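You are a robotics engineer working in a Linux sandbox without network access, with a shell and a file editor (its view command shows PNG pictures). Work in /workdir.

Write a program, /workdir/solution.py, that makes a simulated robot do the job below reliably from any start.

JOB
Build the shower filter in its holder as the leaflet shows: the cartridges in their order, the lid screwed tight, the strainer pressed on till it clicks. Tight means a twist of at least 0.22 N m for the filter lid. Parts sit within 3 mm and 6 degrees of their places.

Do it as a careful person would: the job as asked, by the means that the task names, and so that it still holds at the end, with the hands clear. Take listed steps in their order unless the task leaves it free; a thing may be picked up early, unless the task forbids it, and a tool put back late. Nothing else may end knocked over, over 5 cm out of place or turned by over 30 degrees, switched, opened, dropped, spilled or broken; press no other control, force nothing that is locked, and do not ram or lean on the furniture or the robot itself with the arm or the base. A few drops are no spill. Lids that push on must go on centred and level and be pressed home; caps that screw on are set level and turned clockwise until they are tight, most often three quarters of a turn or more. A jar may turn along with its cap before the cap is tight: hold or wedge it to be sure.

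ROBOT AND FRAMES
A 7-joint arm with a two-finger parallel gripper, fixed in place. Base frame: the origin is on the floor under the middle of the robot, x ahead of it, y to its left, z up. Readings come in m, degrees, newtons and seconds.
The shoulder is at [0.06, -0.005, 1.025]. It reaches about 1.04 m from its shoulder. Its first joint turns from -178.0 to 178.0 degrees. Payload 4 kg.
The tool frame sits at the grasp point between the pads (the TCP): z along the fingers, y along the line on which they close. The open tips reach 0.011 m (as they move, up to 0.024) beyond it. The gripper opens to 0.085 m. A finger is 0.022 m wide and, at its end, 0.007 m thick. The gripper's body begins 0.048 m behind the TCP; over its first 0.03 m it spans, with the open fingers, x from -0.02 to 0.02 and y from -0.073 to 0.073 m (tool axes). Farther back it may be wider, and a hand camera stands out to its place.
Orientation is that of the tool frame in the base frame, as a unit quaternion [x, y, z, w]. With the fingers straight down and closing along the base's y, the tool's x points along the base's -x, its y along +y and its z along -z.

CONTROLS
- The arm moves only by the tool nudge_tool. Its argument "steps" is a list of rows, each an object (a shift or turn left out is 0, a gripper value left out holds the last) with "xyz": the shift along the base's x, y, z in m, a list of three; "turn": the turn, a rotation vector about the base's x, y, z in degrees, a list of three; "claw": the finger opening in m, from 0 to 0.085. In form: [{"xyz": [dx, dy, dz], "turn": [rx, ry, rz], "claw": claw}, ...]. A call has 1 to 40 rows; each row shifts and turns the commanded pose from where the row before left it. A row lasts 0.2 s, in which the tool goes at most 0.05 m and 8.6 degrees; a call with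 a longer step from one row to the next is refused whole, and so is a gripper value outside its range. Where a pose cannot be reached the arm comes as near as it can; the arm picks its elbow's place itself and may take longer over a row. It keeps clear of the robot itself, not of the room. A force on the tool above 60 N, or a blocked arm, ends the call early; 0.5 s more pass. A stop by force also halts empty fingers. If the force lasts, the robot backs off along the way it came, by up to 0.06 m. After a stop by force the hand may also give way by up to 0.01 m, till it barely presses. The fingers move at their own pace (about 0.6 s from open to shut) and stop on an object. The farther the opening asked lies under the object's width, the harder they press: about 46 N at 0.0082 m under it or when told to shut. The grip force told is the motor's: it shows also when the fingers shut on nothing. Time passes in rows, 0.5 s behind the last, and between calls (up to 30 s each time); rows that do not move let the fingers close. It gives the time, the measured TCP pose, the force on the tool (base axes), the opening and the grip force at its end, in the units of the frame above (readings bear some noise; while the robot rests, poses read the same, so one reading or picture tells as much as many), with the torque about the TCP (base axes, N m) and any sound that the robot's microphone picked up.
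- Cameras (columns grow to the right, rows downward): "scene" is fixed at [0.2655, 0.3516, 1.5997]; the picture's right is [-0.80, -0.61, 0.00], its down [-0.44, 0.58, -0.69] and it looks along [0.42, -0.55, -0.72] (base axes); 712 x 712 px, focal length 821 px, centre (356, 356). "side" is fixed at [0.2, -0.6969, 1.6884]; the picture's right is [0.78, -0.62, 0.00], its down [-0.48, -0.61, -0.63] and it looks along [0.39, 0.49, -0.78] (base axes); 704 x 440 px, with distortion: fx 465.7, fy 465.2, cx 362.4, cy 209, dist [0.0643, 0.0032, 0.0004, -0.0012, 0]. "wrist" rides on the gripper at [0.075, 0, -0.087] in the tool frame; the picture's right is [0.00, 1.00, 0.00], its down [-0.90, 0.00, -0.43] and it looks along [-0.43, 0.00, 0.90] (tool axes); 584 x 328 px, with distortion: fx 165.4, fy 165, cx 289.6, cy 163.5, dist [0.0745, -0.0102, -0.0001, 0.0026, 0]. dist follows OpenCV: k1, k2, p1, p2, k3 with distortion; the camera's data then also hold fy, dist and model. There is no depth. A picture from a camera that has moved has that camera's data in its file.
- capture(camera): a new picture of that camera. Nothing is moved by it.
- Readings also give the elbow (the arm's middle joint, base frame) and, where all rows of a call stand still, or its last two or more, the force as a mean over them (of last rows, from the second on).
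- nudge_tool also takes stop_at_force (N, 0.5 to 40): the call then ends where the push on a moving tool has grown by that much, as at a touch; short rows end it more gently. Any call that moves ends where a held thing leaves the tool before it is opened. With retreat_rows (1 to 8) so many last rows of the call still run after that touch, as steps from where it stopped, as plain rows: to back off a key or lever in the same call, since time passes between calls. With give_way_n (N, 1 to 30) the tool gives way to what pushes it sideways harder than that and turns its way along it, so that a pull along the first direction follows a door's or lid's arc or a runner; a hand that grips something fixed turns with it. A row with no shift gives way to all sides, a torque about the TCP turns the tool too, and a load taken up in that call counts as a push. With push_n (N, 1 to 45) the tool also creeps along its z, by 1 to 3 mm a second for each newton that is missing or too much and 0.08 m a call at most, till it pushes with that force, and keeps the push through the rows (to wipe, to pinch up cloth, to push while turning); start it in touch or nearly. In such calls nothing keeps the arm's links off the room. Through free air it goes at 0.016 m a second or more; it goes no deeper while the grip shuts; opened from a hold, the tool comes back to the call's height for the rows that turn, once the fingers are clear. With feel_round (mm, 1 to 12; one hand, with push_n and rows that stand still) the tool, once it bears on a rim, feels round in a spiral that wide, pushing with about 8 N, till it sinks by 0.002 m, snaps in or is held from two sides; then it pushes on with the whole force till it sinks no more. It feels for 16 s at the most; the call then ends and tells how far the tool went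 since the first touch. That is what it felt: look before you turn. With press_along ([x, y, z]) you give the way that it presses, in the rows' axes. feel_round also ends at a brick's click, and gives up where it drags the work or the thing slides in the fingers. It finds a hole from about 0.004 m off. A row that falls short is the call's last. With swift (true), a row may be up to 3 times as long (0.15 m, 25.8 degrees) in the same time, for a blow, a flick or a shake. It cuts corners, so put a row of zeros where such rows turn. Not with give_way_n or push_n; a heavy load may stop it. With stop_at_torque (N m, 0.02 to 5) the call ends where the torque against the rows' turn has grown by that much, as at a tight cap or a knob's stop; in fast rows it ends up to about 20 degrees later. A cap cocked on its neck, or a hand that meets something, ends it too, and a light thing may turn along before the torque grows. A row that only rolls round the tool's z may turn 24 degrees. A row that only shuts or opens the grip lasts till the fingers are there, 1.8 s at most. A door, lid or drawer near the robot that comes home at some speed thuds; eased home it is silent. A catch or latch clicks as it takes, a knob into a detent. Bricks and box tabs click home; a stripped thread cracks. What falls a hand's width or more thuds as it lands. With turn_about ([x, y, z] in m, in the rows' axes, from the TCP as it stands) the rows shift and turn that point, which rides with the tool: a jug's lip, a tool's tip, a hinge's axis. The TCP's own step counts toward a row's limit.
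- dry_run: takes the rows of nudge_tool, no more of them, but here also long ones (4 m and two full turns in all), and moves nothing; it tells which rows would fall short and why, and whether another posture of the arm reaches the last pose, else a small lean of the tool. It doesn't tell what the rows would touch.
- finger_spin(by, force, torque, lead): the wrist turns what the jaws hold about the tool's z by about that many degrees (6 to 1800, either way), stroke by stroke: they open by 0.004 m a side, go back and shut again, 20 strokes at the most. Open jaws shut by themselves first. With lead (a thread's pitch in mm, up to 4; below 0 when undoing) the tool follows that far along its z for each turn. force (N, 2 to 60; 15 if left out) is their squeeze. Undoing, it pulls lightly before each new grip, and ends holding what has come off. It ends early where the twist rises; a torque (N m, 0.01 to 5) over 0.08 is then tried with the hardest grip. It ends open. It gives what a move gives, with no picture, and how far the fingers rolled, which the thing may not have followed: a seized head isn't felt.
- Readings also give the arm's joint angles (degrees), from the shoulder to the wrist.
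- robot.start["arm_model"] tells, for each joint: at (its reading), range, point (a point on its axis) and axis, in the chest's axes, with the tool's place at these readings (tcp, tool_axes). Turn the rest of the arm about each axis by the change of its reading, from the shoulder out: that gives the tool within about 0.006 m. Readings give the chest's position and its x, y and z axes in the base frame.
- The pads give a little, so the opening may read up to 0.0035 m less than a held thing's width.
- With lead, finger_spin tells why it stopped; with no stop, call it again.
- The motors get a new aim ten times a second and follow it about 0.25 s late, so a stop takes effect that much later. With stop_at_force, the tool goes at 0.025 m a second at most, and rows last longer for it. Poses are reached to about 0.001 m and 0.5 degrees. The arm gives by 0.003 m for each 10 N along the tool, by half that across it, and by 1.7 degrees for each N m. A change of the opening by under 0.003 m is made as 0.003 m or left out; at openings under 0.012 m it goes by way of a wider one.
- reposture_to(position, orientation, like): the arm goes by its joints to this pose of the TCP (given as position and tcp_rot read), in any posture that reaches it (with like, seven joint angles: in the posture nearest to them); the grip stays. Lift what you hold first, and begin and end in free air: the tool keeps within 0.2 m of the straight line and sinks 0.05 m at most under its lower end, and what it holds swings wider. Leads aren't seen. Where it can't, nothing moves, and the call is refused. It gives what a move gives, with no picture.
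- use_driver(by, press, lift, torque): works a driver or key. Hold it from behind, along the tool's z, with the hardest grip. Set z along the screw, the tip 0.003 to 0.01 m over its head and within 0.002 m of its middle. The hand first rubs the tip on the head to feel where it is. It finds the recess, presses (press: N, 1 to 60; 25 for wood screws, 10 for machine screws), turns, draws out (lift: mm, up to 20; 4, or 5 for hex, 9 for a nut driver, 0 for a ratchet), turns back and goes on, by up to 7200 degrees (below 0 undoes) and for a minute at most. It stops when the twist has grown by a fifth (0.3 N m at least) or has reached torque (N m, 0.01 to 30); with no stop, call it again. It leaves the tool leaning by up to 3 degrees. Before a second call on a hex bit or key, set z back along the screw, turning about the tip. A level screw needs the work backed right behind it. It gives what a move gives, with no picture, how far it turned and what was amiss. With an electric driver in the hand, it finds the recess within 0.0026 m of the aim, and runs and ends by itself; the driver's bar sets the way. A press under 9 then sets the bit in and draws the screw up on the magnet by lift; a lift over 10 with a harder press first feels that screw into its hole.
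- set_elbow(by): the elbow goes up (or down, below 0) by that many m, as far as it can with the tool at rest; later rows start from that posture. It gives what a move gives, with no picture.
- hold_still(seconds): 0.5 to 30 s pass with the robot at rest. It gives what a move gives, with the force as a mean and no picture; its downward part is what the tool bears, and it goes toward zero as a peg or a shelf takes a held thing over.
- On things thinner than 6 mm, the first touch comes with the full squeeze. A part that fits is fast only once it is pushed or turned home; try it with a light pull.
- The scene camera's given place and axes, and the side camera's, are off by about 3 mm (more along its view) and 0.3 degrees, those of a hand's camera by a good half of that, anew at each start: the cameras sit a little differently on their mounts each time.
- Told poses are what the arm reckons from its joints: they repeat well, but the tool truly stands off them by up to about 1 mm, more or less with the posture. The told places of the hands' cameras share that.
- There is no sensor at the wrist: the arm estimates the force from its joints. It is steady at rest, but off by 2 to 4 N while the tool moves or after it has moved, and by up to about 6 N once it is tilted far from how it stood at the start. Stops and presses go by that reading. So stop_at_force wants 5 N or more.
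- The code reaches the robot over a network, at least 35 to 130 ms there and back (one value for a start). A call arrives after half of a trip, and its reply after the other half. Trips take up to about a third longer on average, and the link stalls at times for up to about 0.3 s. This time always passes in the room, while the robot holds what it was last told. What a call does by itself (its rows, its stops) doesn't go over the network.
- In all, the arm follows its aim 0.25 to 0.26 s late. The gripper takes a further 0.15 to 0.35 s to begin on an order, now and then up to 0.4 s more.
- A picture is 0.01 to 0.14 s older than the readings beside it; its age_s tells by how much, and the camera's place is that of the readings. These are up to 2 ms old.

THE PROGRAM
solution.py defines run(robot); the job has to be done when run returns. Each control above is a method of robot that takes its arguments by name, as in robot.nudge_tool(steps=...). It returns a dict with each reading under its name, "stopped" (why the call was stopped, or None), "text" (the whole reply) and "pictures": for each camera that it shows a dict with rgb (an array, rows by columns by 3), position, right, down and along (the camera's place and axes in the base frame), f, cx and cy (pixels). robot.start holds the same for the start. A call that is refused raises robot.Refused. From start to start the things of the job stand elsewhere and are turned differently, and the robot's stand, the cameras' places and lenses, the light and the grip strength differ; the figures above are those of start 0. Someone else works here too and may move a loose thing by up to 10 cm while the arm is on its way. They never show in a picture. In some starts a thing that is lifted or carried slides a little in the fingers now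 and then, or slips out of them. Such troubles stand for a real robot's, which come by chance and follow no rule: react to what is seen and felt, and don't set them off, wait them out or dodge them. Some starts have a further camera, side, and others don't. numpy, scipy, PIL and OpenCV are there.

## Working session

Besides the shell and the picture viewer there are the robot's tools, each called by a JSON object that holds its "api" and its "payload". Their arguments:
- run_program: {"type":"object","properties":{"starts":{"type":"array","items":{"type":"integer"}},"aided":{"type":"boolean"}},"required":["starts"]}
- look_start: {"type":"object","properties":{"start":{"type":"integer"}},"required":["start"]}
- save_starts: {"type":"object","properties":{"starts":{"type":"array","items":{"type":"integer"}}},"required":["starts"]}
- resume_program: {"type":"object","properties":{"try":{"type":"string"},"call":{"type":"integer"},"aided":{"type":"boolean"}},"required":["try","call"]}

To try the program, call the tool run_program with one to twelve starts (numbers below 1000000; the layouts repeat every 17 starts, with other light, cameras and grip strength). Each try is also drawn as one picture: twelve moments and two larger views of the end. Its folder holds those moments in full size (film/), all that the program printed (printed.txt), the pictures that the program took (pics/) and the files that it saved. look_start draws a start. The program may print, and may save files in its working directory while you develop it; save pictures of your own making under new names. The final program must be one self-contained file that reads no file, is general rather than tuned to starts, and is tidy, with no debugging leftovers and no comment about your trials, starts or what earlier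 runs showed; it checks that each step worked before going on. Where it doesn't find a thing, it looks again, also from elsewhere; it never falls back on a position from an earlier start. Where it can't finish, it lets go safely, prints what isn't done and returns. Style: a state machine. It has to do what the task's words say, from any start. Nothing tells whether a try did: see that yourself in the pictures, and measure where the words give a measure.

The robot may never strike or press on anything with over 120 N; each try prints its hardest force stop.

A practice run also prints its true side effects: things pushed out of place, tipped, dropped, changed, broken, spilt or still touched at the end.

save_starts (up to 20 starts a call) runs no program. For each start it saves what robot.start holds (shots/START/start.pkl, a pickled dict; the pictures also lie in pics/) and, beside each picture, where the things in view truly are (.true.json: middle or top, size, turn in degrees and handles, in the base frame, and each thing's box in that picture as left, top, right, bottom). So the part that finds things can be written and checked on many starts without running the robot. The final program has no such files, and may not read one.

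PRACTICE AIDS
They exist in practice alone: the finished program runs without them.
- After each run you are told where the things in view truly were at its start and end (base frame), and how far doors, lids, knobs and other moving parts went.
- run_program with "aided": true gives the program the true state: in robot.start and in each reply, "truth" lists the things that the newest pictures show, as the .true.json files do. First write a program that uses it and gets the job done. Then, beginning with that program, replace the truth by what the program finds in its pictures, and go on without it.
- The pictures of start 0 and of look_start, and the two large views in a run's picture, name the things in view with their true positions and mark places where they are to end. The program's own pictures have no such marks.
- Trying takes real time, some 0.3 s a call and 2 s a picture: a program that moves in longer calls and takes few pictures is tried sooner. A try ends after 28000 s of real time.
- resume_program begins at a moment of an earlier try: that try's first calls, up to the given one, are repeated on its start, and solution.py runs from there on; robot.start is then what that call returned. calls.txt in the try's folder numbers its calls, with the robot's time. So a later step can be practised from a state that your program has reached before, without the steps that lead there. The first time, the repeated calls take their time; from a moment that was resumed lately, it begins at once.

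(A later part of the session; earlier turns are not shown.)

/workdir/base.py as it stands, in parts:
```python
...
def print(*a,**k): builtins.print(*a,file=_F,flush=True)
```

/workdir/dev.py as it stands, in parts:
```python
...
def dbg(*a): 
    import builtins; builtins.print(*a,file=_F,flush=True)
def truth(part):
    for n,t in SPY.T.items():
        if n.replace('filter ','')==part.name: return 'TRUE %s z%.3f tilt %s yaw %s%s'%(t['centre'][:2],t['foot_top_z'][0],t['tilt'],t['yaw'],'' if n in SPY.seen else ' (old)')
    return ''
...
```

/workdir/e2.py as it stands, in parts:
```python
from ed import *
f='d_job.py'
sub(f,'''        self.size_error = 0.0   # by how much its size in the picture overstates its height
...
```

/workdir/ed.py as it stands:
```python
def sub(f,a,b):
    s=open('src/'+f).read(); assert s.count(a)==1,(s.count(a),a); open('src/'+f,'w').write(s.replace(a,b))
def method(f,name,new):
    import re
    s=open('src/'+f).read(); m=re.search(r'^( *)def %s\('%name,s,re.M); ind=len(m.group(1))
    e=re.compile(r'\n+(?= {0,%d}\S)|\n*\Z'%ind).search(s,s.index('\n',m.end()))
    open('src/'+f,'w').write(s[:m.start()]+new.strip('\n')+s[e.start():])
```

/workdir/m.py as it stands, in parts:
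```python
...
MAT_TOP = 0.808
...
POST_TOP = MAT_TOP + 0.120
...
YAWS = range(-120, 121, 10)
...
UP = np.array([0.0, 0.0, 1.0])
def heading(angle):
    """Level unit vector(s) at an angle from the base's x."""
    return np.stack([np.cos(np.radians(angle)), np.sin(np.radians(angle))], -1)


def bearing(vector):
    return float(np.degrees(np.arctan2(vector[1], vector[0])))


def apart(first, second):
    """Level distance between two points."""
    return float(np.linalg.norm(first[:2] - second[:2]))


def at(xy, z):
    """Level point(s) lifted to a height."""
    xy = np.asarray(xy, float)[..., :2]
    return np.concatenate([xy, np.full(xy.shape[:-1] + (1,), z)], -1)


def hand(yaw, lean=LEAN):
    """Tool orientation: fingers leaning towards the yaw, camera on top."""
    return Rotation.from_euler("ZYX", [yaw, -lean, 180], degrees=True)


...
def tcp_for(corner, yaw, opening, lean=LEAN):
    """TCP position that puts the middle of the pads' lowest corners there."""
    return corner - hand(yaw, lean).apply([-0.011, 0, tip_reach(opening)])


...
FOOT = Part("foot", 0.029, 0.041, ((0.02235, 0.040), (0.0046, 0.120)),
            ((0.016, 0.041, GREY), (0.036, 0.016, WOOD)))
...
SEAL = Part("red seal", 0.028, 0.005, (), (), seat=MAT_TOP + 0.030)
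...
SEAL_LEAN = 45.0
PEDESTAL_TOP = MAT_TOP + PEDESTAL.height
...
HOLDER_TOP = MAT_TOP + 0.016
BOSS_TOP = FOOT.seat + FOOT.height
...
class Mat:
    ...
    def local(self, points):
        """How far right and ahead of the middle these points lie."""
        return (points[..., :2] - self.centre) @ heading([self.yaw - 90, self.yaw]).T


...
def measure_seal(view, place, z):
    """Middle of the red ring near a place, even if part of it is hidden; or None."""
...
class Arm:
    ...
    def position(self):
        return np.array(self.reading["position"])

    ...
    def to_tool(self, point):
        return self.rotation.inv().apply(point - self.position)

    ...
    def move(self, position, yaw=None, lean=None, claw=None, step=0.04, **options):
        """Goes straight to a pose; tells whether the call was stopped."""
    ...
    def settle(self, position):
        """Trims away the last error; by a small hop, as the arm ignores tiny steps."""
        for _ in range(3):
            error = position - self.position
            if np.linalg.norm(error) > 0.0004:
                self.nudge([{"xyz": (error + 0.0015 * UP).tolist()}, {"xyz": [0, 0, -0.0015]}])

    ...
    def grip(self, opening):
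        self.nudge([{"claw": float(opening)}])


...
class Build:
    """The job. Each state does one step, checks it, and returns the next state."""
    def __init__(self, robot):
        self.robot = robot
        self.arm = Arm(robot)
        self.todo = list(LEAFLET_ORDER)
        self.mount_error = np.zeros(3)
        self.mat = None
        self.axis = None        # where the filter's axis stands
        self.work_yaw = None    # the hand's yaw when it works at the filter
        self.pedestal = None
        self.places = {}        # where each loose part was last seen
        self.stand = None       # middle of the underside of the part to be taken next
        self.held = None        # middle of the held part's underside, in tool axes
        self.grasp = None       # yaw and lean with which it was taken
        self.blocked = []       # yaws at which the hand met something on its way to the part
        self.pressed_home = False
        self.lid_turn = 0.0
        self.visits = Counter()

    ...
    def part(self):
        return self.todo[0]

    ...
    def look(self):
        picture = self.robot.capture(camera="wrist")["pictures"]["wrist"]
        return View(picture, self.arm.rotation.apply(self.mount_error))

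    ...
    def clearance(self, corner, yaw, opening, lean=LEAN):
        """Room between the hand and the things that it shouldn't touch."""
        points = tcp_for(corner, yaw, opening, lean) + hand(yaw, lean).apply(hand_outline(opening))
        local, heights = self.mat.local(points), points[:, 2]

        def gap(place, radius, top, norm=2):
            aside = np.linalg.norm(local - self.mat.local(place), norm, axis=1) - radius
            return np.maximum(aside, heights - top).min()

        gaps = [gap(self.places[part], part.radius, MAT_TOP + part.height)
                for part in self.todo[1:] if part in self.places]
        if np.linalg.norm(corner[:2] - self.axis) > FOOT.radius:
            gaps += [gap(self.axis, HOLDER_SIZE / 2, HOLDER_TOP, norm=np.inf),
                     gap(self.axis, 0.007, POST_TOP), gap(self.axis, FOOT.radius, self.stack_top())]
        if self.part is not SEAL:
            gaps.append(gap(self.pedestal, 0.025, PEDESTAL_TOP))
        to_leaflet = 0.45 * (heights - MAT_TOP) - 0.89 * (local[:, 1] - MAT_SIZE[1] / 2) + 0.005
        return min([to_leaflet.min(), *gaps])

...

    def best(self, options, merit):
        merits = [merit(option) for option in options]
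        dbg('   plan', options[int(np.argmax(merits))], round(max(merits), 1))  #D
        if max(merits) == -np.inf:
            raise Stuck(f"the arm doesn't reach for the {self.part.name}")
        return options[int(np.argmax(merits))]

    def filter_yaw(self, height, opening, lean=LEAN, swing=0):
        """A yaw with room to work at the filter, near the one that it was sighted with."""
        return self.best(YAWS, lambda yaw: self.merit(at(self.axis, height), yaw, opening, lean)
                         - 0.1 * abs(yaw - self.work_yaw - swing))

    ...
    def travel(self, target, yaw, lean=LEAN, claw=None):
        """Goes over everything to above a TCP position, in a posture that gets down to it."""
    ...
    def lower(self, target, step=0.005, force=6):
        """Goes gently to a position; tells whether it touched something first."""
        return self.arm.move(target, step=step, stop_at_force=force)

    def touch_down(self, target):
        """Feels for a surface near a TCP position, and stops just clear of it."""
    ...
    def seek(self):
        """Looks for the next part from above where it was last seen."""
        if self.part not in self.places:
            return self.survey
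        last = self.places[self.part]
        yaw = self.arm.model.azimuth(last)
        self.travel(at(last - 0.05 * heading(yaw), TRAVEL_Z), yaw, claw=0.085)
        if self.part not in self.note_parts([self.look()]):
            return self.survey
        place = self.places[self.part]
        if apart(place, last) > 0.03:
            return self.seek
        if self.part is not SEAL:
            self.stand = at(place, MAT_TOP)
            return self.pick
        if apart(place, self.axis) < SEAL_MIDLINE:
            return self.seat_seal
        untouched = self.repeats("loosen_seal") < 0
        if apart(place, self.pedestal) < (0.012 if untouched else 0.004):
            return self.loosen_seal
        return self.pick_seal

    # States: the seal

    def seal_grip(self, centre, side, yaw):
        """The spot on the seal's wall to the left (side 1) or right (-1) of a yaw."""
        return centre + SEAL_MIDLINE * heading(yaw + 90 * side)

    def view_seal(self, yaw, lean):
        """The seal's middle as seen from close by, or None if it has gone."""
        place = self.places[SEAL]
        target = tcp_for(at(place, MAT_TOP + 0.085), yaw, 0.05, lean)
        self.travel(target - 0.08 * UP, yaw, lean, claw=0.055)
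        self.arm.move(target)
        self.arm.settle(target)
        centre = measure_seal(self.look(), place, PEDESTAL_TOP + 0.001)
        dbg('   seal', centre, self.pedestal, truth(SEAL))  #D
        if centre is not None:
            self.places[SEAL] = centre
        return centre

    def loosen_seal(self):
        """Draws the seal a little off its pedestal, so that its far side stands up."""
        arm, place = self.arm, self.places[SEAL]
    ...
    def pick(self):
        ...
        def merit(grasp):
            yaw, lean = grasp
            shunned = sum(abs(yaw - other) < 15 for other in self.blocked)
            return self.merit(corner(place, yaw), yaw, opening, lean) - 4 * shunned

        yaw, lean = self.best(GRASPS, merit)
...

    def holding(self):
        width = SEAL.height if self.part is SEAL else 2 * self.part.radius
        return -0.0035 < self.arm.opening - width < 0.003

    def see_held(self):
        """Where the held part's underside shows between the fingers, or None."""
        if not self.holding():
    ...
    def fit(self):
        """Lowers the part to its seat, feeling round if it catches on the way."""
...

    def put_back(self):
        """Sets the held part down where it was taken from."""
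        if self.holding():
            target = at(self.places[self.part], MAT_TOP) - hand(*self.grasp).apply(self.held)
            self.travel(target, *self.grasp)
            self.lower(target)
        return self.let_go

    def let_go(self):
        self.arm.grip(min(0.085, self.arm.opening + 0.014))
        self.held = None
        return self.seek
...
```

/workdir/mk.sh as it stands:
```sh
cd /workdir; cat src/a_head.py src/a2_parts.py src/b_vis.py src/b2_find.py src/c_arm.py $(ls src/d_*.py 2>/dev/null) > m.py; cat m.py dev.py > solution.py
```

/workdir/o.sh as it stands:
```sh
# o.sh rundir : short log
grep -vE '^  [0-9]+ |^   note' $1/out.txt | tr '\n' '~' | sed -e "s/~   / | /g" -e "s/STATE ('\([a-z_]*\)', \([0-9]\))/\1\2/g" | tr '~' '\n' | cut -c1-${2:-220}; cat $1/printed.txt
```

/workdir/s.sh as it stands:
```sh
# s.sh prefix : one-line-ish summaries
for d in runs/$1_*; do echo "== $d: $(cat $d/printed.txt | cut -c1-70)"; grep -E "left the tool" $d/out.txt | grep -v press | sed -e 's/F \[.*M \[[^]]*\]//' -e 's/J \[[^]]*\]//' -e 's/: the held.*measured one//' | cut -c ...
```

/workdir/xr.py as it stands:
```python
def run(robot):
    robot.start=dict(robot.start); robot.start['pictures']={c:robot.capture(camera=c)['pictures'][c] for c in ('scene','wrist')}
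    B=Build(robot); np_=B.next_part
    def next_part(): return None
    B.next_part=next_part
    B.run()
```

{"api": "run_program", "payload": {"starts": [6,11,12,13,15,16], "aided": true}}

```text
start 6: the program ran to its end; ended at 625 s after 420 calls; force stops 0; side effects: none; picture: runs/032_start6/film.png
truly, at the start (base frame, m): red seal middle [0.611, 0.037, 0.819], turned -93.0 degrees; white filter cartridge middle [0.466, -0.49, 0.818], turned 110.0 degrees; black filter cartridge middle [0.612, 0.302, 0.818], turned -9.0 degrees; orange filter cartridge middle [0.49, -0.287, 0.818], turned 153.0 degrees; clear sleeve middle [0.661, 0.187, 0.844], turned 119.0 degrees; filter lid middle [0.5, -0.219, 0.825], turned -88.0 degrees; blue strainer middle [0.638, -0.422, 0.816], turned 28.0 degrees
truly, at the end (base frame, m): red seal middle [0.562, -0.11, 0.841], turned -14.0 degrees; white filter cartridge middle [0.562, -0.11, 0.859], turned 136.0 degrees; black filter cartridge middle [0.563, -0.11, 0.879], turned 28.0 degrees; orange filter cartridge middle [0.562, -0.11, 0.899], turned 109.0 degrees; clear sleeve middle [0.562, -0.11, 0.88], turned 164.0 degrees; filter lid middle [0.562, -0.11, 0.929], turned -121.0 degrees; blue strainer middle [0.562, -0.11, 0.941], turned 56.0 degrees; filter foot middle [0.562, -0.11, 0.868], turned -96.0 degrees; filter work board middle [0.547, -0.109, 0.812], turned -93.0 degrees; filter leaflet middle [0.766, -0.122, 0.933], turned -93.0 degrees; dabber dish middle [0.707, -0.404, 0.89], slid to -0.0 (shut 0.0, open 0.004)
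truly, parts that move: dabber dish slides from 0 (shut) to 4 (open) mm: -0 at the start, -0 to -0 on the way, -0 at the end; nail care drawer slides from 0 (shut) to 425 (open) mm: 0 at the start, 0 to 0 on the way, 0 at the end; roller set switch turns from -11 (shut) to 11 (open) degrees: -11 at the start, -11 to -11 on the way, -11 at the end; wax warmer dial turns from 0 (shut) to 140 (open) degrees: 0 at the start, 0 to 0 on the way, 0 at the end; roller set lid turns from 0 (shut) to 92 (open) degrees: -0 at the start, -0 to -0 on the way, -0 at the end; makeup drawer slides from 0 (shut) to 425 (open) mm: 0 at the start, 0 to 0 on the way, 0 at the end; sanitizer start button slides from 0 (shut) to 2 (open) mm: -0 at the start, -0 to -0 on the way, -0 at the end
The shower filter is built.

start 11: the program ran to its end; ended at 302 s after 258 calls; force stops 0; side effects: none; picture: runs/032_start11/film.png
truly, at the start (base frame, m): red seal middle [0.611, 0.071, 0.819], turned -89.0 degrees; white filter cartridge middle [0.482, -0.459, 0.818], turned 129.0 degrees; black filter cartridge middle [0.496, 0.034, 0.818], turned -146.0 degrees; orange filter cartridge middle [0.564, -0.217, 0.818], turned -78.0 degrees; clear sleeve middle [0.625, 0.31, 0.844], turned -28.0 degrees; filter lid middle [0.653, -0.4, 0.825], turned -159.0 degrees; blue strainer middle [0.639, -0.194, 0.816], turned 153.0 degrees; filter foot middle [0.573, -0.079, 0.868], turned -89.0 degrees; filter work board middle [0.558, -0.079, 0.812], turned -89.0 degrees; filter leaflet middle [0.776, -0.076, 0.933], turned -89.0 degrees
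truly, at the end (base frame, m): red seal middle [0.598, -0.11, 0.829], turned 111.0 degrees; white filter cartridge middle [0.482, -0.458, 0.818], turned 129.0 degrees; black filter cartridge middle [0.496, 0.034, 0.818], turned -146.0 degrees; orange filter cartridge middle [0.564, -0.217, 0.818], turned -78.0 degrees; clear sleeve middle [0.625, 0.31, 0.844], turned -28.0 degrees; filter lid middle [0.653, -0.4, 0.825], turned -159.0 degrees; blue strainer middle [0.638, -0.194, 0.816], turned 153.0 degrees; filter foot middle [0.571, -0.076, 0.87], turned -89.0 degrees; filter work board middle [0.558, -0.079, 0.812], turned -89.0 degrees; filter leaflet middle [0.776, -0.076, 0.933], turned -89.0 degrees; dabber dish middle [0.738, -0.362, 0.89], slid to -0.0 (shut 0.0, open 0.004)
truly, parts that move: dabber dish slides from 0 (shut) to 4 (open) mm: -0 at the start, -0 to -0 on the way, -0 at the end; nail care drawer slides from 0 (shut) to 425 (open) mm: 0 at the start, 0 to 0 on the way, 0 at the end; wax warmer dial turns from 0 (shut) to 140 (open) degrees: 0 at the start, 0 to 0 on the way, 0 at the end; roller set switch turns from -11 (shut) to 11 (open) degrees: -11 at the start, -11 to -11 on the way, -11 at the end; roller set lid turns from 0 (shut) to 92 (open) degrees: -0 at the start, -0 to -0 on the way, -0 at the end; makeup drawer slides from 0 (shut) to 425 (open) mm: 0 at the start, 0 to 0 on the way, 0 at the end
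Stopped: the step 'seek' keeps failing. Not done: red seal, white cartridge, black cartridge, orange cartridge, clear sleeve, lid, blue strainer.

start 12: the program ran to its end; ended at 638 s after 413 calls; force stops 0; side effects: none; picture: runs/032_start12/film.png
truly, at the start (base frame, m): red seal middle [0.61, 0.049, 0.819], turned -91.0 degrees; white filter cartridge middle [0.489, -0.492, 0.818], turned -54.0 degrees; black filter cartridge middle [0.508, 0.014, 0.818], turned 123.0 degrees; orange filter cartridge middle [0.475, -0.342, 0.818], turned -65.0 degrees; clear sleeve middle [0.653, 0.224, 0.844], turned 65.0 degrees; filter lid middle [0.621, -0.189, 0.825], turned 11.0 degrees; blue strainer middle [0.551, -0.381, 0.816], turned 141.0 degrees; filter foot middle [0.567, -0.101, 0.868], turned -91.0 degrees; filter work board middle [0.552, -0.1, 0.812], turned -91.0 degrees; filter leaflet middle [0.771, -0.104, 0.933], turned -91.0 degrees; spare toothbrush head middle [0.723, 0.167, 0.838], turned -91.0 degrees; spare toothbrush head middle [0.723, 0.197, 0.838], turned -91.0 degrees
truly, at the end (base frame, m): red seal middle [0.568, -0.1, 0.841], turned -8.0 degrees; white filter cartridge middle [0.567, -0.1, 0.859], turned -27.0 degrees; black filter cartridge middle [0.567, -0.101, 0.879], turned -150.0 degrees; orange filter cartridge middle [0.567, -0.101, 0.899], turned -39.0 degrees; clear sleeve middle [0.567, -0.1, 0.88], turned 101.0 degrees; filter lid middle [0.567, -0.101, 0.929], turned -57.0 degrees; blue strainer middle [0.567, -0.101, 0.941], turned 172.0 degrees; filter foot middle [0.567, -0.101, 0.868], turned -94.0 degrees; filter work board middle [0.552, -0.1, 0.812], turned -91.0 degrees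; filter leaflet middle [0.771, -0.104, 0.933], turned -91.0 degrees; dabber dish middle [0.724, -0.388, 0.89], slid to -0.0 (shut 0.0, open 0.004)
truly, parts that move: dabber dish slides from 0 (shut) to 4 (open) mm: -0 at the start, -0 to -0 on the way, -0 at the end; nail care drawer slides from 0 (shut) to 425 (open) mm: 0 at the start, 0 to 0 on the way, 0 at the end; roller set lid turns from 0 (shut) to 92 (open) degrees: -0 at the start, -0 to -0 on the way, -0 at the end; wax warmer lid turns from 0 (shut) to 100 (open) degrees: -0 at the start, -0 to -0 on the way, -0 at the end; makeup drawer slides from 0 (shut) to 425 (open) mm: 0 at the start, 0 to 0 on the way, 0 at the end; sanitizer start button slides from 0 (shut) to 2 (open) mm: -0 at the start, -0 to -0 on the way, -0 at the end; sanitizer box lid turns from 0 (shut) to 100 (open) degrees: -0 at the start, -0 to -0 on the way, -0 at the end
The shower filter is built.

start 13: the program ran to its end; ended at 668 s after 422 calls; force stops 0; side effects: none; picture: runs/032_start13/film.png
truly, at the start (base frame, m): red seal middle [0.613, 0.172, 0.819], turned -84.0 degrees; white filter cartridge middle [0.658, -0.045, 0.818], turned -104.0 degrees; black filter cartridge middle [0.444, 0.303, 0.818], turned -114.0 degrees; orange filter cartridge middle [0.676, -0.159, 0.818], turned 125.0 degrees; clear sleeve middle [0.613, 0.372, 0.844], turned 54.0 degrees; filter lid middle [0.502, 0.055, 0.825], turned -148.0 degrees; blue strainer middle [0.511, -0.353, 0.816], turned -161.0 degrees; filter foot middle [0.59, 0.018, 0.868], turned -83.0 degrees; filter work board middle [0.576, 0.016, 0.812], turned -83.0 degrees
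truly, at the end (base frame, m): red seal middle [0.591, 0.018, 0.841], turned -95.0 degrees; white filter cartridge middle [0.59, 0.018, 0.859], turned 134.0 degrees; black filter cartridge middle [0.591, 0.018, 0.879], turned -147.0 degrees; orange filter cartridge middle [0.591, 0.018, 0.899], turned 63.0 degrees; clear sleeve middle [0.591, 0.018, 0.88], turned 8.0 degrees; filter lid middle [0.591, 0.018, 0.929], turned 156.0 degrees; blue strainer middle [0.591, 0.018, 0.941], turned 149.0 degrees; filter foot middle [0.591, 0.018, 0.868], turned -86.0 degrees; filter work board middle [0.576, 0.016, 0.812], turned -83.0 degrees; filter leaflet middle [0.793, 0.041, 0.933], turned -83.0 degrees; dabber dish middle [0.783, -0.247, 0.89], slid to -0.0 (shut 0.0, open 0.004)
truly, parts that move: dabber dish slides from 0 (shut) to 4 (open) mm: -0 at the start, -0 to -0 on the way, -0 at the end; nail care drawer slides from 0 (shut) to 425 (open) mm: 0 at the start, 0 to 0 on the way, 0 at the end; roller set lid turns from 0 (shut) to 92 (open) degrees: -0 at the start, -0 to -0 on the way, -0 at the end; makeup drawer slides from 0 (shut) to 425 (open) mm: 0 at the start, 0 to 0 on the way, 0 at the end; sanitizer start button slides from 0 (shut) to 2 (open) mm: -0 at the start, -0 to -0 on the way, -0 at the end; wax warmer lid turns from 0 (shut) to 100 (open) degrees: -0 at the start, -0 to -0 on the way, -0 at the end
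The shower filter is built.

start 15: the program ran to its end; ended at 647 s after 408 calls; force stops 0; side effects: none; picture: runs/032_start15/film.png
truly, at the start (base frame, m): red seal middle [0.578, 0.07, 0.819], turned -84.0 degrees; white filter cartridge middle [0.55, -0.28, 0.818], turned 22.0 degrees; black filter cartridge middle [0.435, 0.027, 0.818], turned 165.0 degrees; orange filter cartridge middle [0.478, -0.276, 0.818], turned 121.0 degrees; clear sleeve middle [0.539, 0.289, 0.844], turned -11.0 degrees; filter lid middle [0.519, -0.389, 0.825], turned -131.0 degrees; blue strainer middle [0.498, -0.147, 0.816], turned 98.0 degrees; filter foot middle [0.554, -0.084, 0.868], turned -84.0 degrees; filter work board middle [0.539, -0.085, 0.812], turned -84.0 degrees
truly, at the end (base frame, m): red seal middle [0.555, -0.084, 0.841], turned 1.0 degrees; white filter cartridge middle [0.554, -0.084, 0.859], turned 40.0 degrees; black filter cartridge middle [0.555, -0.084, 0.879], turned 112.0 degrees; orange filter cartridge middle [0.555, -0.084, 0.899], turned 136.0 degrees; clear sleeve middle [0.555, -0.083, 0.88], turned 24.0 degrees; filter lid middle [0.554, -0.084, 0.929], turned -145.0 degrees; blue strainer middle [0.554, -0.084, 0.941], turned 88.0 degrees; filter foot middle [0.554, -0.084, 0.868], turned -87.0 degrees; filter work board middle [0.54, -0.085, 0.812], turned -84.0 degrees; filter leaflet middle [0.757, -0.062, 0.933], turned -84.0 degrees; dabber dish middle [0.745, -0.35, 0.89], slid to -0.0 (shut 0.0, open 0.004)
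truly, parts that move: dabber dish slides from 0 (shut) to 4 (open) mm: -0 at the start, -0 to -0 on the way, -0 at the end; nail care drawer slides from 0 (shut) to 425 (open) mm: 0 at the start, 0 to 0 on the way, 0 at the end; wax warmer dial turns from 0 (shut) to 140 (open) degrees: 0 at the start, 0 to 0 on the way, 0 at the end; roller set lid turns from 0 (shut) to 92 (open) degrees: -0 at the start, -0 to -0 on the way, -0 at the end; makeup drawer slides from 0 (shut) to 425 (open) mm: 0 at the start, 0 to 0 on the way, 0 at the end; sanitizer start button slides from 0 (shut) to 2 (open) mm: -0 at the start, -0 to -0 on the way, -0 at the end
The shower filter is built.

start 16: the program ran to its end; ended at 601 s after 428 calls; force stops 0; side effects: none; picture: runs/032_start16/film.png
truly, at the start (base frame, m): red seal middle [0.738, 0.002, 0.819], turned -90.0 degrees; white filter cartridge middle [0.628, -0.113, 0.818], turned -120.0 degrees; black filter cartridge middle [0.684, 0.176, 0.818], turned 101.0 degrees; orange filter cartridge middle [0.739, -0.486, 0.818], turned 38.0 degrees; clear sleeve middle [0.673, 0.246, 0.844], turned -86.0 degrees; filter lid middle [0.655, -0.242, 0.825], turned 3.0 degrees; blue strainer middle [0.612, -0.445, 0.816], turned -4.0 degrees; filter foot middle [0.698, -0.148, 0.868], turned -90.0 degrees; filter work board middle [0.683, -0.148, 0.812], turned -90.0 degrees
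truly, at the end (base frame, m): red seal middle [0.698, -0.149, 0.841], turned -8.0 degrees; white filter cartridge middle [0.698, -0.148, 0.859], turned -53.0 degrees; black filter cartridge middle [0.698, -0.149, 0.879], turned 28.0 degrees; orange filter cartridge middle [0.698, -0.149, 0.899], turned 76.0 degrees; clear sleeve middle [0.698, -0.148, 0.88], turned -62.0 degrees; filter lid middle [0.698, -0.148, 0.929], turned -58.0 degrees; blue strainer middle [0.698, -0.148, 0.941], turned 15.0 degrees; filter foot middle [0.698, -0.148, 0.868], turned -93.0 degrees; filter work board middle [0.683, -0.148, 0.812], turned -90.0 degrees; filter leaflet middle [0.901, -0.149, 0.933], turned -90.0 degrees
truly, parts that move: dabber dish slides from 0 (shut) to 4 (open) mm: -0 at the start, -0 to -0 on the way, -0 at the end; nail care drawer slides from 0 (shut) to 425 (open) mm: 0 at the start, 0 to 0 on the way, 0 at the end; wax warmer dial turns from 0 (shut) to 140 (open) degrees: 0 at the start, 0 to 0 on the way, 0 at the end; roller set switch turns from -11 (shut) to 11 (open) degrees: -11 at the start, -11 to -11 on the way, -11 at the end; roller set lid turns from 0 (shut) to 92 (open) degrees: -0 at the start, -0 to -0 on the way, -0 at the end; makeup drawer slides from 0 (shut) to 425 (open) mm: 0 at the start, 0 to 0 on the way, 0 at the end; sanitizer start button slides from 0 (shut) to 2 (open) mm: -0 at the start, -0 to -0 on the way, -0 at the end; first aid drawer slides from 0 (shut) to 425 (open) mm: 0 at the start, 0 to 0 on the way, 0 at the end
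The shower filter is built.
```

```bash
cd /workdir && sh s.sh 032; sh o.sh runs/032_start11 260; grep -h '   top' runs/032_*/out.txt | awk '{printf "%s(%s) ",$2,$3}'
```

```text
== runs/032_start11: Stopped: the step 'seek' keeps failing. Not done: red seal, white cart
  77 fit_seal/travel/move t 99.5 [0.5512, -0.0624, 1.0134]  w 0.0 32.0  stopped in row 14: the held thing left the tool; the commanded pose 
  134 pick_seal/move t 160.9 [0.5782, -0.0931, 0.8857]  w 0.0 28.9  stopped in row 3
  154 pick_seal/move t 183.0 [0.5786, -0.0928, 0.884]  w 0.0 29.8  stopped in row 3
  174 pick_seal/move t 206.7 [0.578, -0.0932, 0.8852]  w 0.0 32.2  stopped in row 3
  194 pick_seal/move t 229.4 [0.5784, -0.0928, 0.8853]  w 0.0 28.7  stopped in row 3
  214 pick_seal/move t 252.1 [0.5783, -0.0928, 0.8848]  w 0.0 31.4  stopped in row 3
  234 pick_seal/move t 274.5 [0.578, -0.0931, 0.8844]  w 0.0 32.1  stopped in row 3
let_go7 x9, pick_seal7 x9, seek7 x10, survey7 x2, 
== runs/032_start12: The shower filter is built.
1451:0.19 1463:0.28 1475:0.36 1487:0.53 P22 P20 P32 
== runs/032_start13: The shower filter is built.
1464:0.25 1476:0.37 1487:0.4 1499:0.53 P22 P20 P32 
== runs/032_start15: The shower filter is built.
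1440:0.16 1452:0.21 1464:0.24 1476:0.42 P22 P20 P32 
== runs/032_start16: The shower filter is built.
seek3 x2, 1440:0.08 1451:0.18 1463:0.22 1475:0.45 P22 P20 P32 
== runs/032_start6: The shower filter is built.
1452:0.2 1463:0.28 1475:0.4 1487:0.5 P22 P20 
find_workplace7
calibrate7 | mount [[3.0, 1.2, -2.2], [3.1, 1.2, -2.6], [2.2, 1.0, -1.8]] Mat(centre=array([ 0.5589, -0.08  ]), yaw=0.8724570870399475) 0.45719662 [ 0.5734 -0.0797]
survey7
sight_foot7 | plan 30 16.7 | foot 0.6551509 [ 0.5731 -0.0787] TRUE [0.573, -0.079] z0.808 tilt 0 yaw -89.0
seek7
loosen_seal7 | plan 40 15.0 | seal [0.6111 0.0719] [0.6115 0.0705] TRUE [0.611, 0.071] z0.817 tilt 0 yaw -89.0 | touch [-0.     -0.     -0.0001] | seal [0.6055 0.0689] [0.6111 0.0719] TRUE [0.604, 0.068] z0.807 tilt 15 yaw -82.0
pick_seal7 | plan (1, -62.148068339769, 0) 14.9 | seal [0.6051 0.0674] [0.6111 0.0719] TRUE [0.604, 0.068] z0.807 tilt 15 yaw -82.0 | touch 7.766433799782924e-05
fit_seal7 | plan 30 15.1 | held [ 0.5644 -0.0742] [ 0.5719 -0.0782  0.9429] TRUE [0.604, -0.111] z0.802 tilt 142 yaw 107.0
put_back7
let_go7
seek7
survey7
seek7
pick_seal7 | plan (1, 30, 0) 15.2 | seal [ 0.6019 -0.1092] [0.6111 0.0719] TRUE [0.602, -0.111] z0.803 tilt 140 yaw 110.0 | touch 0.054377664337997844
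let_go7
seek7
pick_seal7 | plan (1, 30, 0) 15.2 | seal [ 0.5998 -0.1096] [0.6111 0.0719] TRUE [0.599, -0.111] z0.803 tilt 136 yaw 112.0 | touch 0.0416776643379978
let_go7
seek7
pick_seal7 | plan (1, 30, 0) 15.2 | seal [ 0.5996 -0.1094] [0.6111 0.0719] TRUE [0.598, -0.111] z0.803 tilt 135 yaw 112.0 | touch 0.042277664337997845
let_go7
seek7
pick_seal7 | plan (1, 30, 0) 15.2 | seal [ 0.5992 -0.1096] [0.6111 0.0719] TRUE [0.598, -0.11] z0.803 tilt 135 yaw 111.0 | touch 0.042077664337997756
let_go7
seek7
pick_seal7 | plan (1, 30, 0) 15.2 | seal [ 0.5994 -0.1096] [0.6111 0.0719] TRUE [0.598, -0.11] z0.803 tilt 134 yaw 111.0 | touch 0.042377664337997833
let_go7
seek7
pick_seal7 | plan (1, 30, 0) 15.2 | seal [ 0.5994 -0.1099] [0.6111 0.0719] TRUE [0.598, -0.11] z0.803 tilt 134 yaw 111.0 | touch 0.04177766433799779
let_go7
seek7
pick_seal7 | plan (1, 30, 0) 15.2 | seal [ 0.5992 -0.1097] [0.6111 0.0719] TRUE [0.598, -0.11] z0.803 tilt 134 yaw 111.0 | touch 0.042277664337997845
let_go7
seek7
pick_seal7 | plan (1, 30, 0) 15.2 | seal [ 0.5993 -0.1096] [0.6111 0.0719] TRUE [0.598, -0.11] z0.803 tilt 134 yaw 111.0 | touch 0.04257766433799781
let_go7
Stopped: the step 'seek' keeps failing. Not done: red seal, white cartridge, black cartridge, orange cartridge, clear sleeve, lid, blue strainer.
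0.9(-0.2) -0.5(-0.7) 0.6(0.4) 0.6(0.6) 0.1(-1.5) 0.9(-0.3) 0.5(-0.7) -0.1(1.7) -0.3(0.1) -0.0(0.4) -0.3(0.9) -0.5(-0.1) -0.5(0.9) -0.9(0.8) -0.1(1.5) -0.2(0.1) -0.1(0.1) -0.4(-0.8) -0.4(-0.8) -0.5(0.6) -0.7(1.4) -1.2(2.6) -1.3(6.0) -1.3(2.8) -1.2(2.0) -1.7(0.9) -1.8(6.1) -2.0(4.8) -0.4(2.0) -0.2(1.7) -0.2(1.8) -0.2(1.5) -0.6(1.6) -0.6(2.2) -0.9(3.3) 
```

View /workdir/runs/032_start11/film.png

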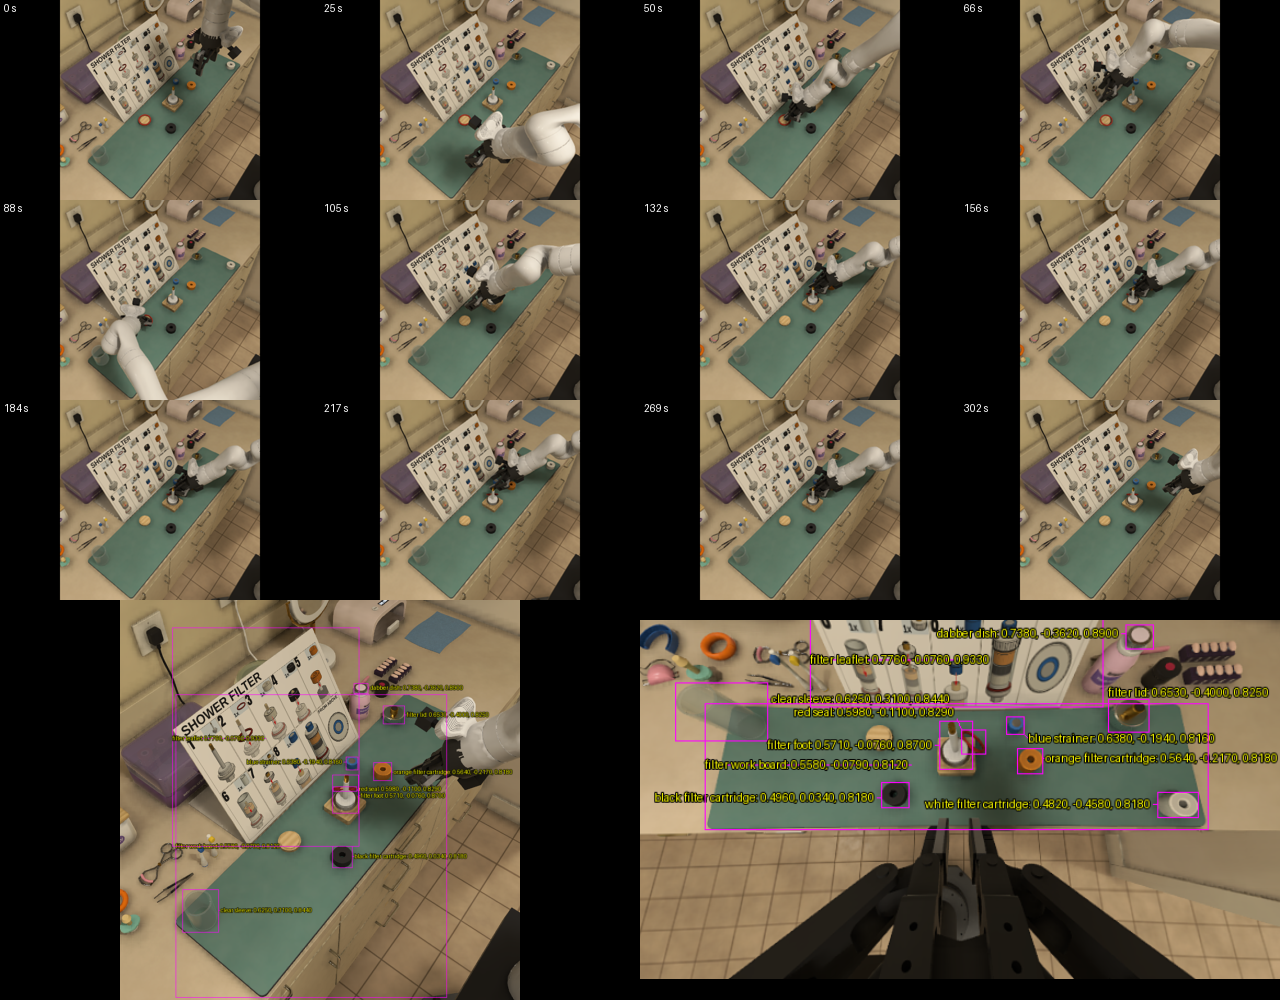

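```bash
cd /workdir && cat > e3.py <<'EOF'
from ed import *
f='d_job.py'
sub(f,"if np.linalg.norm(corner[:2] - self.axis) > FOOT.radius:","if apart(corner, self.axis) > (0.001 if self.part is SEAL else 0.015):")
sub(f,'''        return self.pick_seal

    # States: the seal''','''        return self.pick_seal if apart(place, self.pedestal) < 0.045 else self.fetch_seal

    # States: the seal''')
method(f,'view_seal','''
    def view_seal(self, yaw, lean):
        """The seal's middle as seen from close by, or None if it has gone."""
        place = self.places[SEAL]
        height = MAT_TOP + 0.085 if apart(place, self.pedestal) < 0.045 else POST_TOP + 0.012
        target = tcp_for(at(place, height), yaw, 0.05, lean)
        self.travel(target - (height - MAT_TOP) * UP, yaw, lean, claw=0.055)
        self.arm.move(target)
        self.arm.settle(target)
        centre = measure_seal(self.look(), place, PEDESTAL_TOP + 0.001)
        dbg('   seal', centre, self.pedestal, truth(SEAL))  #D
        if centre is not None:
            self.places[SEAL] = centre
        return centre
''')
method(f,'pick_seal','''
    def pinch_seal(self, side, yaw, lean, floor):
        """Takes the seal by its wall and lifts it a little; tells whether it came along."""
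        arm, place = self.arm, self.places[SEAL]
        centre = self.view_seal(yaw, lean)
        if centre is None or apart(centre, place) > 0.008:
            return False
        target = tcp_for(at(self.seal_grip(centre, side, yaw), floor), yaw, 0.018, lean)
        arm.move(at(target, arm.position[2]))
        arm.grip(0.018)
        error = self.touch_down(target)
        dbg('   touch', error)  #D
        arm.grip(0.001)
        self.held = arm.to_tool(at(centre, floor + error + 0.002))
        arm.move(arm.position + 0.02 * UP, step=0.005)
        return self.holding()

    def pick_seal(self):
        """Takes the seal that leans on its pedestal by the raised side."""
        place = self.places[SEAL]
        raised = bearing(self.pedestal - place)
        options = [(side, (raised - 90 * side + skew + 180) % 360 - 180, skew)
                   for side in (-1, 1) for skew in range(-45, 46, 15)]

        def merit(option):
            side, yaw, skew = option
            corner = at(self.seal_grip(place, side, yaw), PEDESTAL_TOP)
            return self.merit(corner, yaw, 0.018, SEAL_LEAN) - 0.25 * abs(skew)

        side, yaw, _ = self.best(options, merit)
        return self.fit_seal if self.pinch_seal(side, yaw, SEAL_LEAN, PEDESTAL_TOP) else self.let_go

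    def fetch_seal(self):
        """Takes up a fallen seal; by a flank if it leans on the filter."""
        place = self.places[SEAL]
        leaning = np.abs(self.mat.local(place) - self.mat.local(self.axis)).max() < 0.055
        away = bearing(place - self.axis)
        options = [(side, yaw, lean) for side in (-1, 1) for yaw in YAWS
                   for lean in (SEAL_LEAN, 15, -10)]

        def merit(option):
            side, yaw, lean = option
            corner = at(self.seal_grip(place, side, yaw), HOLDER_TOP + 0.004 if leaning else MAT_TOP)
            skew = abs((yaw - away + 90) % 180 - 90) if leaning else 0
            return (self.merit(corner, yaw, 0.018, lean) + 0.2 * lean - 0.15 * skew
                    - self.shunned(yaw))

        side, yaw, lean = self.best(options, merit)
        if self.pinch_seal(side, yaw, lean, MAT_TOP):
            return self.put_back
        self.blocked.append(yaw)
        return self.let_go

    def rest_seal(self):
        """Lays the held seal on its pedestal, off the middle so that it leans there."""
        lean = self.arm.lean

        def corner(yaw):
            to_middle = hand(yaw, lean).apply([0, self.held[1], 0])
            return at(self.pedestal - to_middle[:2] / 2, PEDESTAL_TOP + 0.001)

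        yaw = self.best(YAWS, lambda yaw: min(self.merit(corner(yaw), yaw, 0.018, angle)
                                              for angle in (lean, SEAL_LEAN)))
        target = tcp_for(corner(yaw), yaw, 0.004, lean)
        self.travel(target, yaw, lean)
        self.lower(target)
''')
sub(f,'''            shunned = sum(abs(yaw - other) < 15 for other in self.blocked)
            return self.merit(corner(place, yaw), yaw, opening, lean) - 4 * shunned
''','''            return self.merit(corner(place, yaw), yaw, opening, lean) - self.shunned(yaw)
''')
sub(f,'''    def best(self''','''    def shunned(self, yaw):
        """The merit that a yaw loses by the failed tries near it."""
        return 4 * sum(abs(yaw - other) < 15 for other in self.blocked)

    def best(self''')
sub(f,"# yaws at which the hand met something on its way to the part","# yaws at which taking the part has failed")
method(f,'put_back','''
    def put_back(self):
        """Sets the held part down where it belongs while it is loose."""
        if self.holding() and self.part is SEAL:
            self.rest_seal()
        elif self.holding():
            target = at(self.places[self.part], MAT_TOP) - hand(*self.grasp).apply(self.held)
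            self.travel(target, *self.grasp)
            self.lower(target)
        return self.let_go
''')
method(f,'holding','''
    def holding(self):
        if self.part is SEAL:
            return 0.003 < self.arm.opening < 0.009
        return -0.0035 < self.arm.opening - 2 * self.part.radius < 0.003
''')
EOF
python3 e3.py && sh mk.sh && python3 -c "import m" && cat m.py xr.py dev.py > solution.py; sed -n 76,84p runs/032_start11/calls.txt | cut -c1-100
```

```text
76 95.0 s dry_run
77 99.5 s nudge_tool
78 100.5 s nudge_tool
79 100.5 s capture
80 101.7 s nudge_tool
81 102.6 s nudge_tool
82 102.7 s dry_run
83 105.1 s nudge_tool
84 105.2 s capture
```

{"api": "resume_program", "payload": {"try": "032_start11", "call": 77, "aided": true}}

```text
start 11: the program ran to its end; ended at 285 s after 139 calls; force stops 0; side effects: none; picture: runs/033_start11/film.png
truly, at the start (base frame, m): red seal middle [0.611, 0.071, 0.819], turned -89.0 degrees; white filter cartridge middle [0.482, -0.459, 0.818], turned 129.0 degrees; black filter cartridge middle [0.496, 0.034, 0.818], turned -146.0 degrees; orange filter cartridge middle [0.564, -0.217, 0.818], turned -78.0 degrees; clear sleeve middle [0.625, 0.31, 0.844], turned -28.0 degrees; filter lid middle [0.653, -0.4, 0.825], turned -159.0 degrees; blue strainer middle [0.639, -0.194, 0.816], turned 153.0 degrees; filter foot middle [0.573, -0.079, 0.868], turned -89.0 degrees; filter work board middle [0.558, -0.079, 0.812], turned -89.0 degrees; filter leaflet middle [0.776, -0.076, 0.933], turned -89.0 degrees
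truly, at the end (base frame, m): red seal middle [0.572, -0.078, 0.841], turned 171.0 degrees; white filter cartridge middle [0.482, -0.459, 0.818], turned 129.0 degrees; black filter cartridge middle [0.496, 0.034, 0.818], turned -146.0 degrees; orange filter cartridge middle [0.564, -0.217, 0.818], turned -78.0 degrees; clear sleeve middle [0.625, 0.31, 0.844], turned -28.0 degrees; filter lid middle [0.653, -0.4, 0.825], turned -159.0 degrees; blue strainer middle [0.639, -0.194, 0.816], turned 153.0 degrees; filter foot middle [0.573, -0.079, 0.868], turned -89.0 degrees; filter work board middle [0.558, -0.079, 0.812], turned -89.0 degrees; filter leaflet middle [0.776, -0.076, 0.933], turned -89.0 degrees; dabber dish middle [0.738, -0.362, 0.89], slid to -0.0 (shut 0.0, open 0.004); spare toothbrush head middle [0.72, 0.193, 0.838], turned -89.0 degrees; nail care drawer middle [0.667, -0.177, 0.659], slid to 0.0 (shut 0.0, open 0.425); roller set switch middle [0.88, -0.01, 0.821], turned to -11.0 degrees (shut -11.0, open 11.0); polish remover dabber middle [0.738, -0.362, 0.841], turned -89.0 degrees; wax warmer dial middle [0.872, -0.22, 0.841], turned to 0.0 degrees (shut 0.0, open 140.0)
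truly, parts that move: dabber dish slides from 0 (shut) to 4 (open) mm: -0 at the start, -0 to -0 on the way, -0 at the end; nail care drawer slides from 0 (shut) to 425 (open) mm: 0 at the start, 0 to 0 on the way, 0 at the end; wax warmer dial turns from 0 (shut) to 140 (open) degrees: 0 at the start, 0 to 0 on the way, 0 at the end; roller set switch turns from -11 (shut) to 11 (open) degrees: -11 at the start, -11 to -11 on the way, -11 at the end; roller set lid turns from 0 (shut) to 92 (open) degrees: -0 at the start, -0 to -0 on the way, -0 at the end; makeup drawer slides from 0 (shut) to 425 (open) mm: 0 at the start, 0 to 0 on the way, 0 at the end; wax warmer lid turns from 0 (shut) to 100 (open) degrees: -0 at the start, -0 to -0 on the way, -0 at the end
```

```bash
cd /workdir && sh o.sh runs/033_start11 230; cat > xd.py <<'EOF'
# practice harness: lets the seal fall at a random spot near the filter, then runs the recovery
def run(robot):
    B=Build(robot); fit=B.fit_seal
    rng=np.random.default_rng(int(abs(robot.start['pictures']['scene']['position'][0])*1e4)+SEED)
    left=[1]
    def fit_seal():
        if left[0]:
            left[0]-=1
            arm=B.arm; yaw=B.filter_yaw(BOSS_TOP,0.06,SEAL_LEAN)
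            spot_=B.axis+heading(rng.uniform(0,360))*rng.uniform(0.01,0.065)
            B.travel(at(spot_,POST_TOP)-hand(yaw,SEAL_LEAN).apply(B.held),yaw,SEAL_LEAN)
            return B.let_go
        return fit()
    B.fit_seal=fit_seal
    def next_part(): print('SEAL DONE')
    B.next_part=next_part
    B.run()
SEED=0
EOF
cat m.py xd.py dev.py > solution.py
```

```text
find_workplace7
calibrate7 | mount [[3.0, 1.0, -2.3], [2.6, 1.1, -2.5], [2.9, 1.0, -2.7]] Mat(centre=array([ 0.5587, -0.0799]), yaw=0.8223709464073181) 0.3152982 [ 0.5731 -0.0797]
survey7
sight_foot7 | plan 30 16.7 | foot 0.56638324 [ 0.5732 -0.0785] TRUE [0.573, -0.079] z0.808 tilt 0 yaw -89.0
seek7
fetch_seal7 | plan (-1, -40, -10) 14.9 | seal [ 0.6005 -0.1078] [0.6132 0.0727] TRUE [0.604, -0.111] z0.802 tilt 142 yaw 107.0 | touch 0.008536604316609187
put_back7 | plan -30 15.2
let_go7
seek7
seek7
pick_seal7 | plan (-1, -30.398620628944855, 0) 15.2 | seal [0.621  0.0851] [0.6132 0.0727] TRUE [0.621, 0.086] z0.805 tilt 163 yaw 112.0 | touch 7.766433799782924e-05
fit_seal7 | plan 30 15.1 | held [ 0.5717 -0.0771] [ 0.5728 -0.0785  0.9429] TRUE [0.571, -0.079] z0.943 tilt 178 yaw 173.0 | touch -0.00027444790239450345
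seat_seal7 | laid [ 0.5724 -0.0789] [ 0.5732 -0.0785] TRUE [0.572, -0.079] z0.843 tilt 179 yaw 173.0 | plan 30 16.7 | pressed 22 -0.0011 0.0496 11.3
check_seal7
seat_seal7 | laid [ 0.5725 -0.0777] [ 0.5732 -0.0785] TRUE [0.572, -0.078] z0.838 tilt 176 yaw 171.0 | plan 70 16.3 | pressed 22 -0.0008 0.0477 4.6
check_seal7 | laid [ 0.5727 -0.0783] [ 0.5732 -0.0785] TRUE [0.572, -0.078] z0.838 tilt 180 yaw 171.0
next_part7
```

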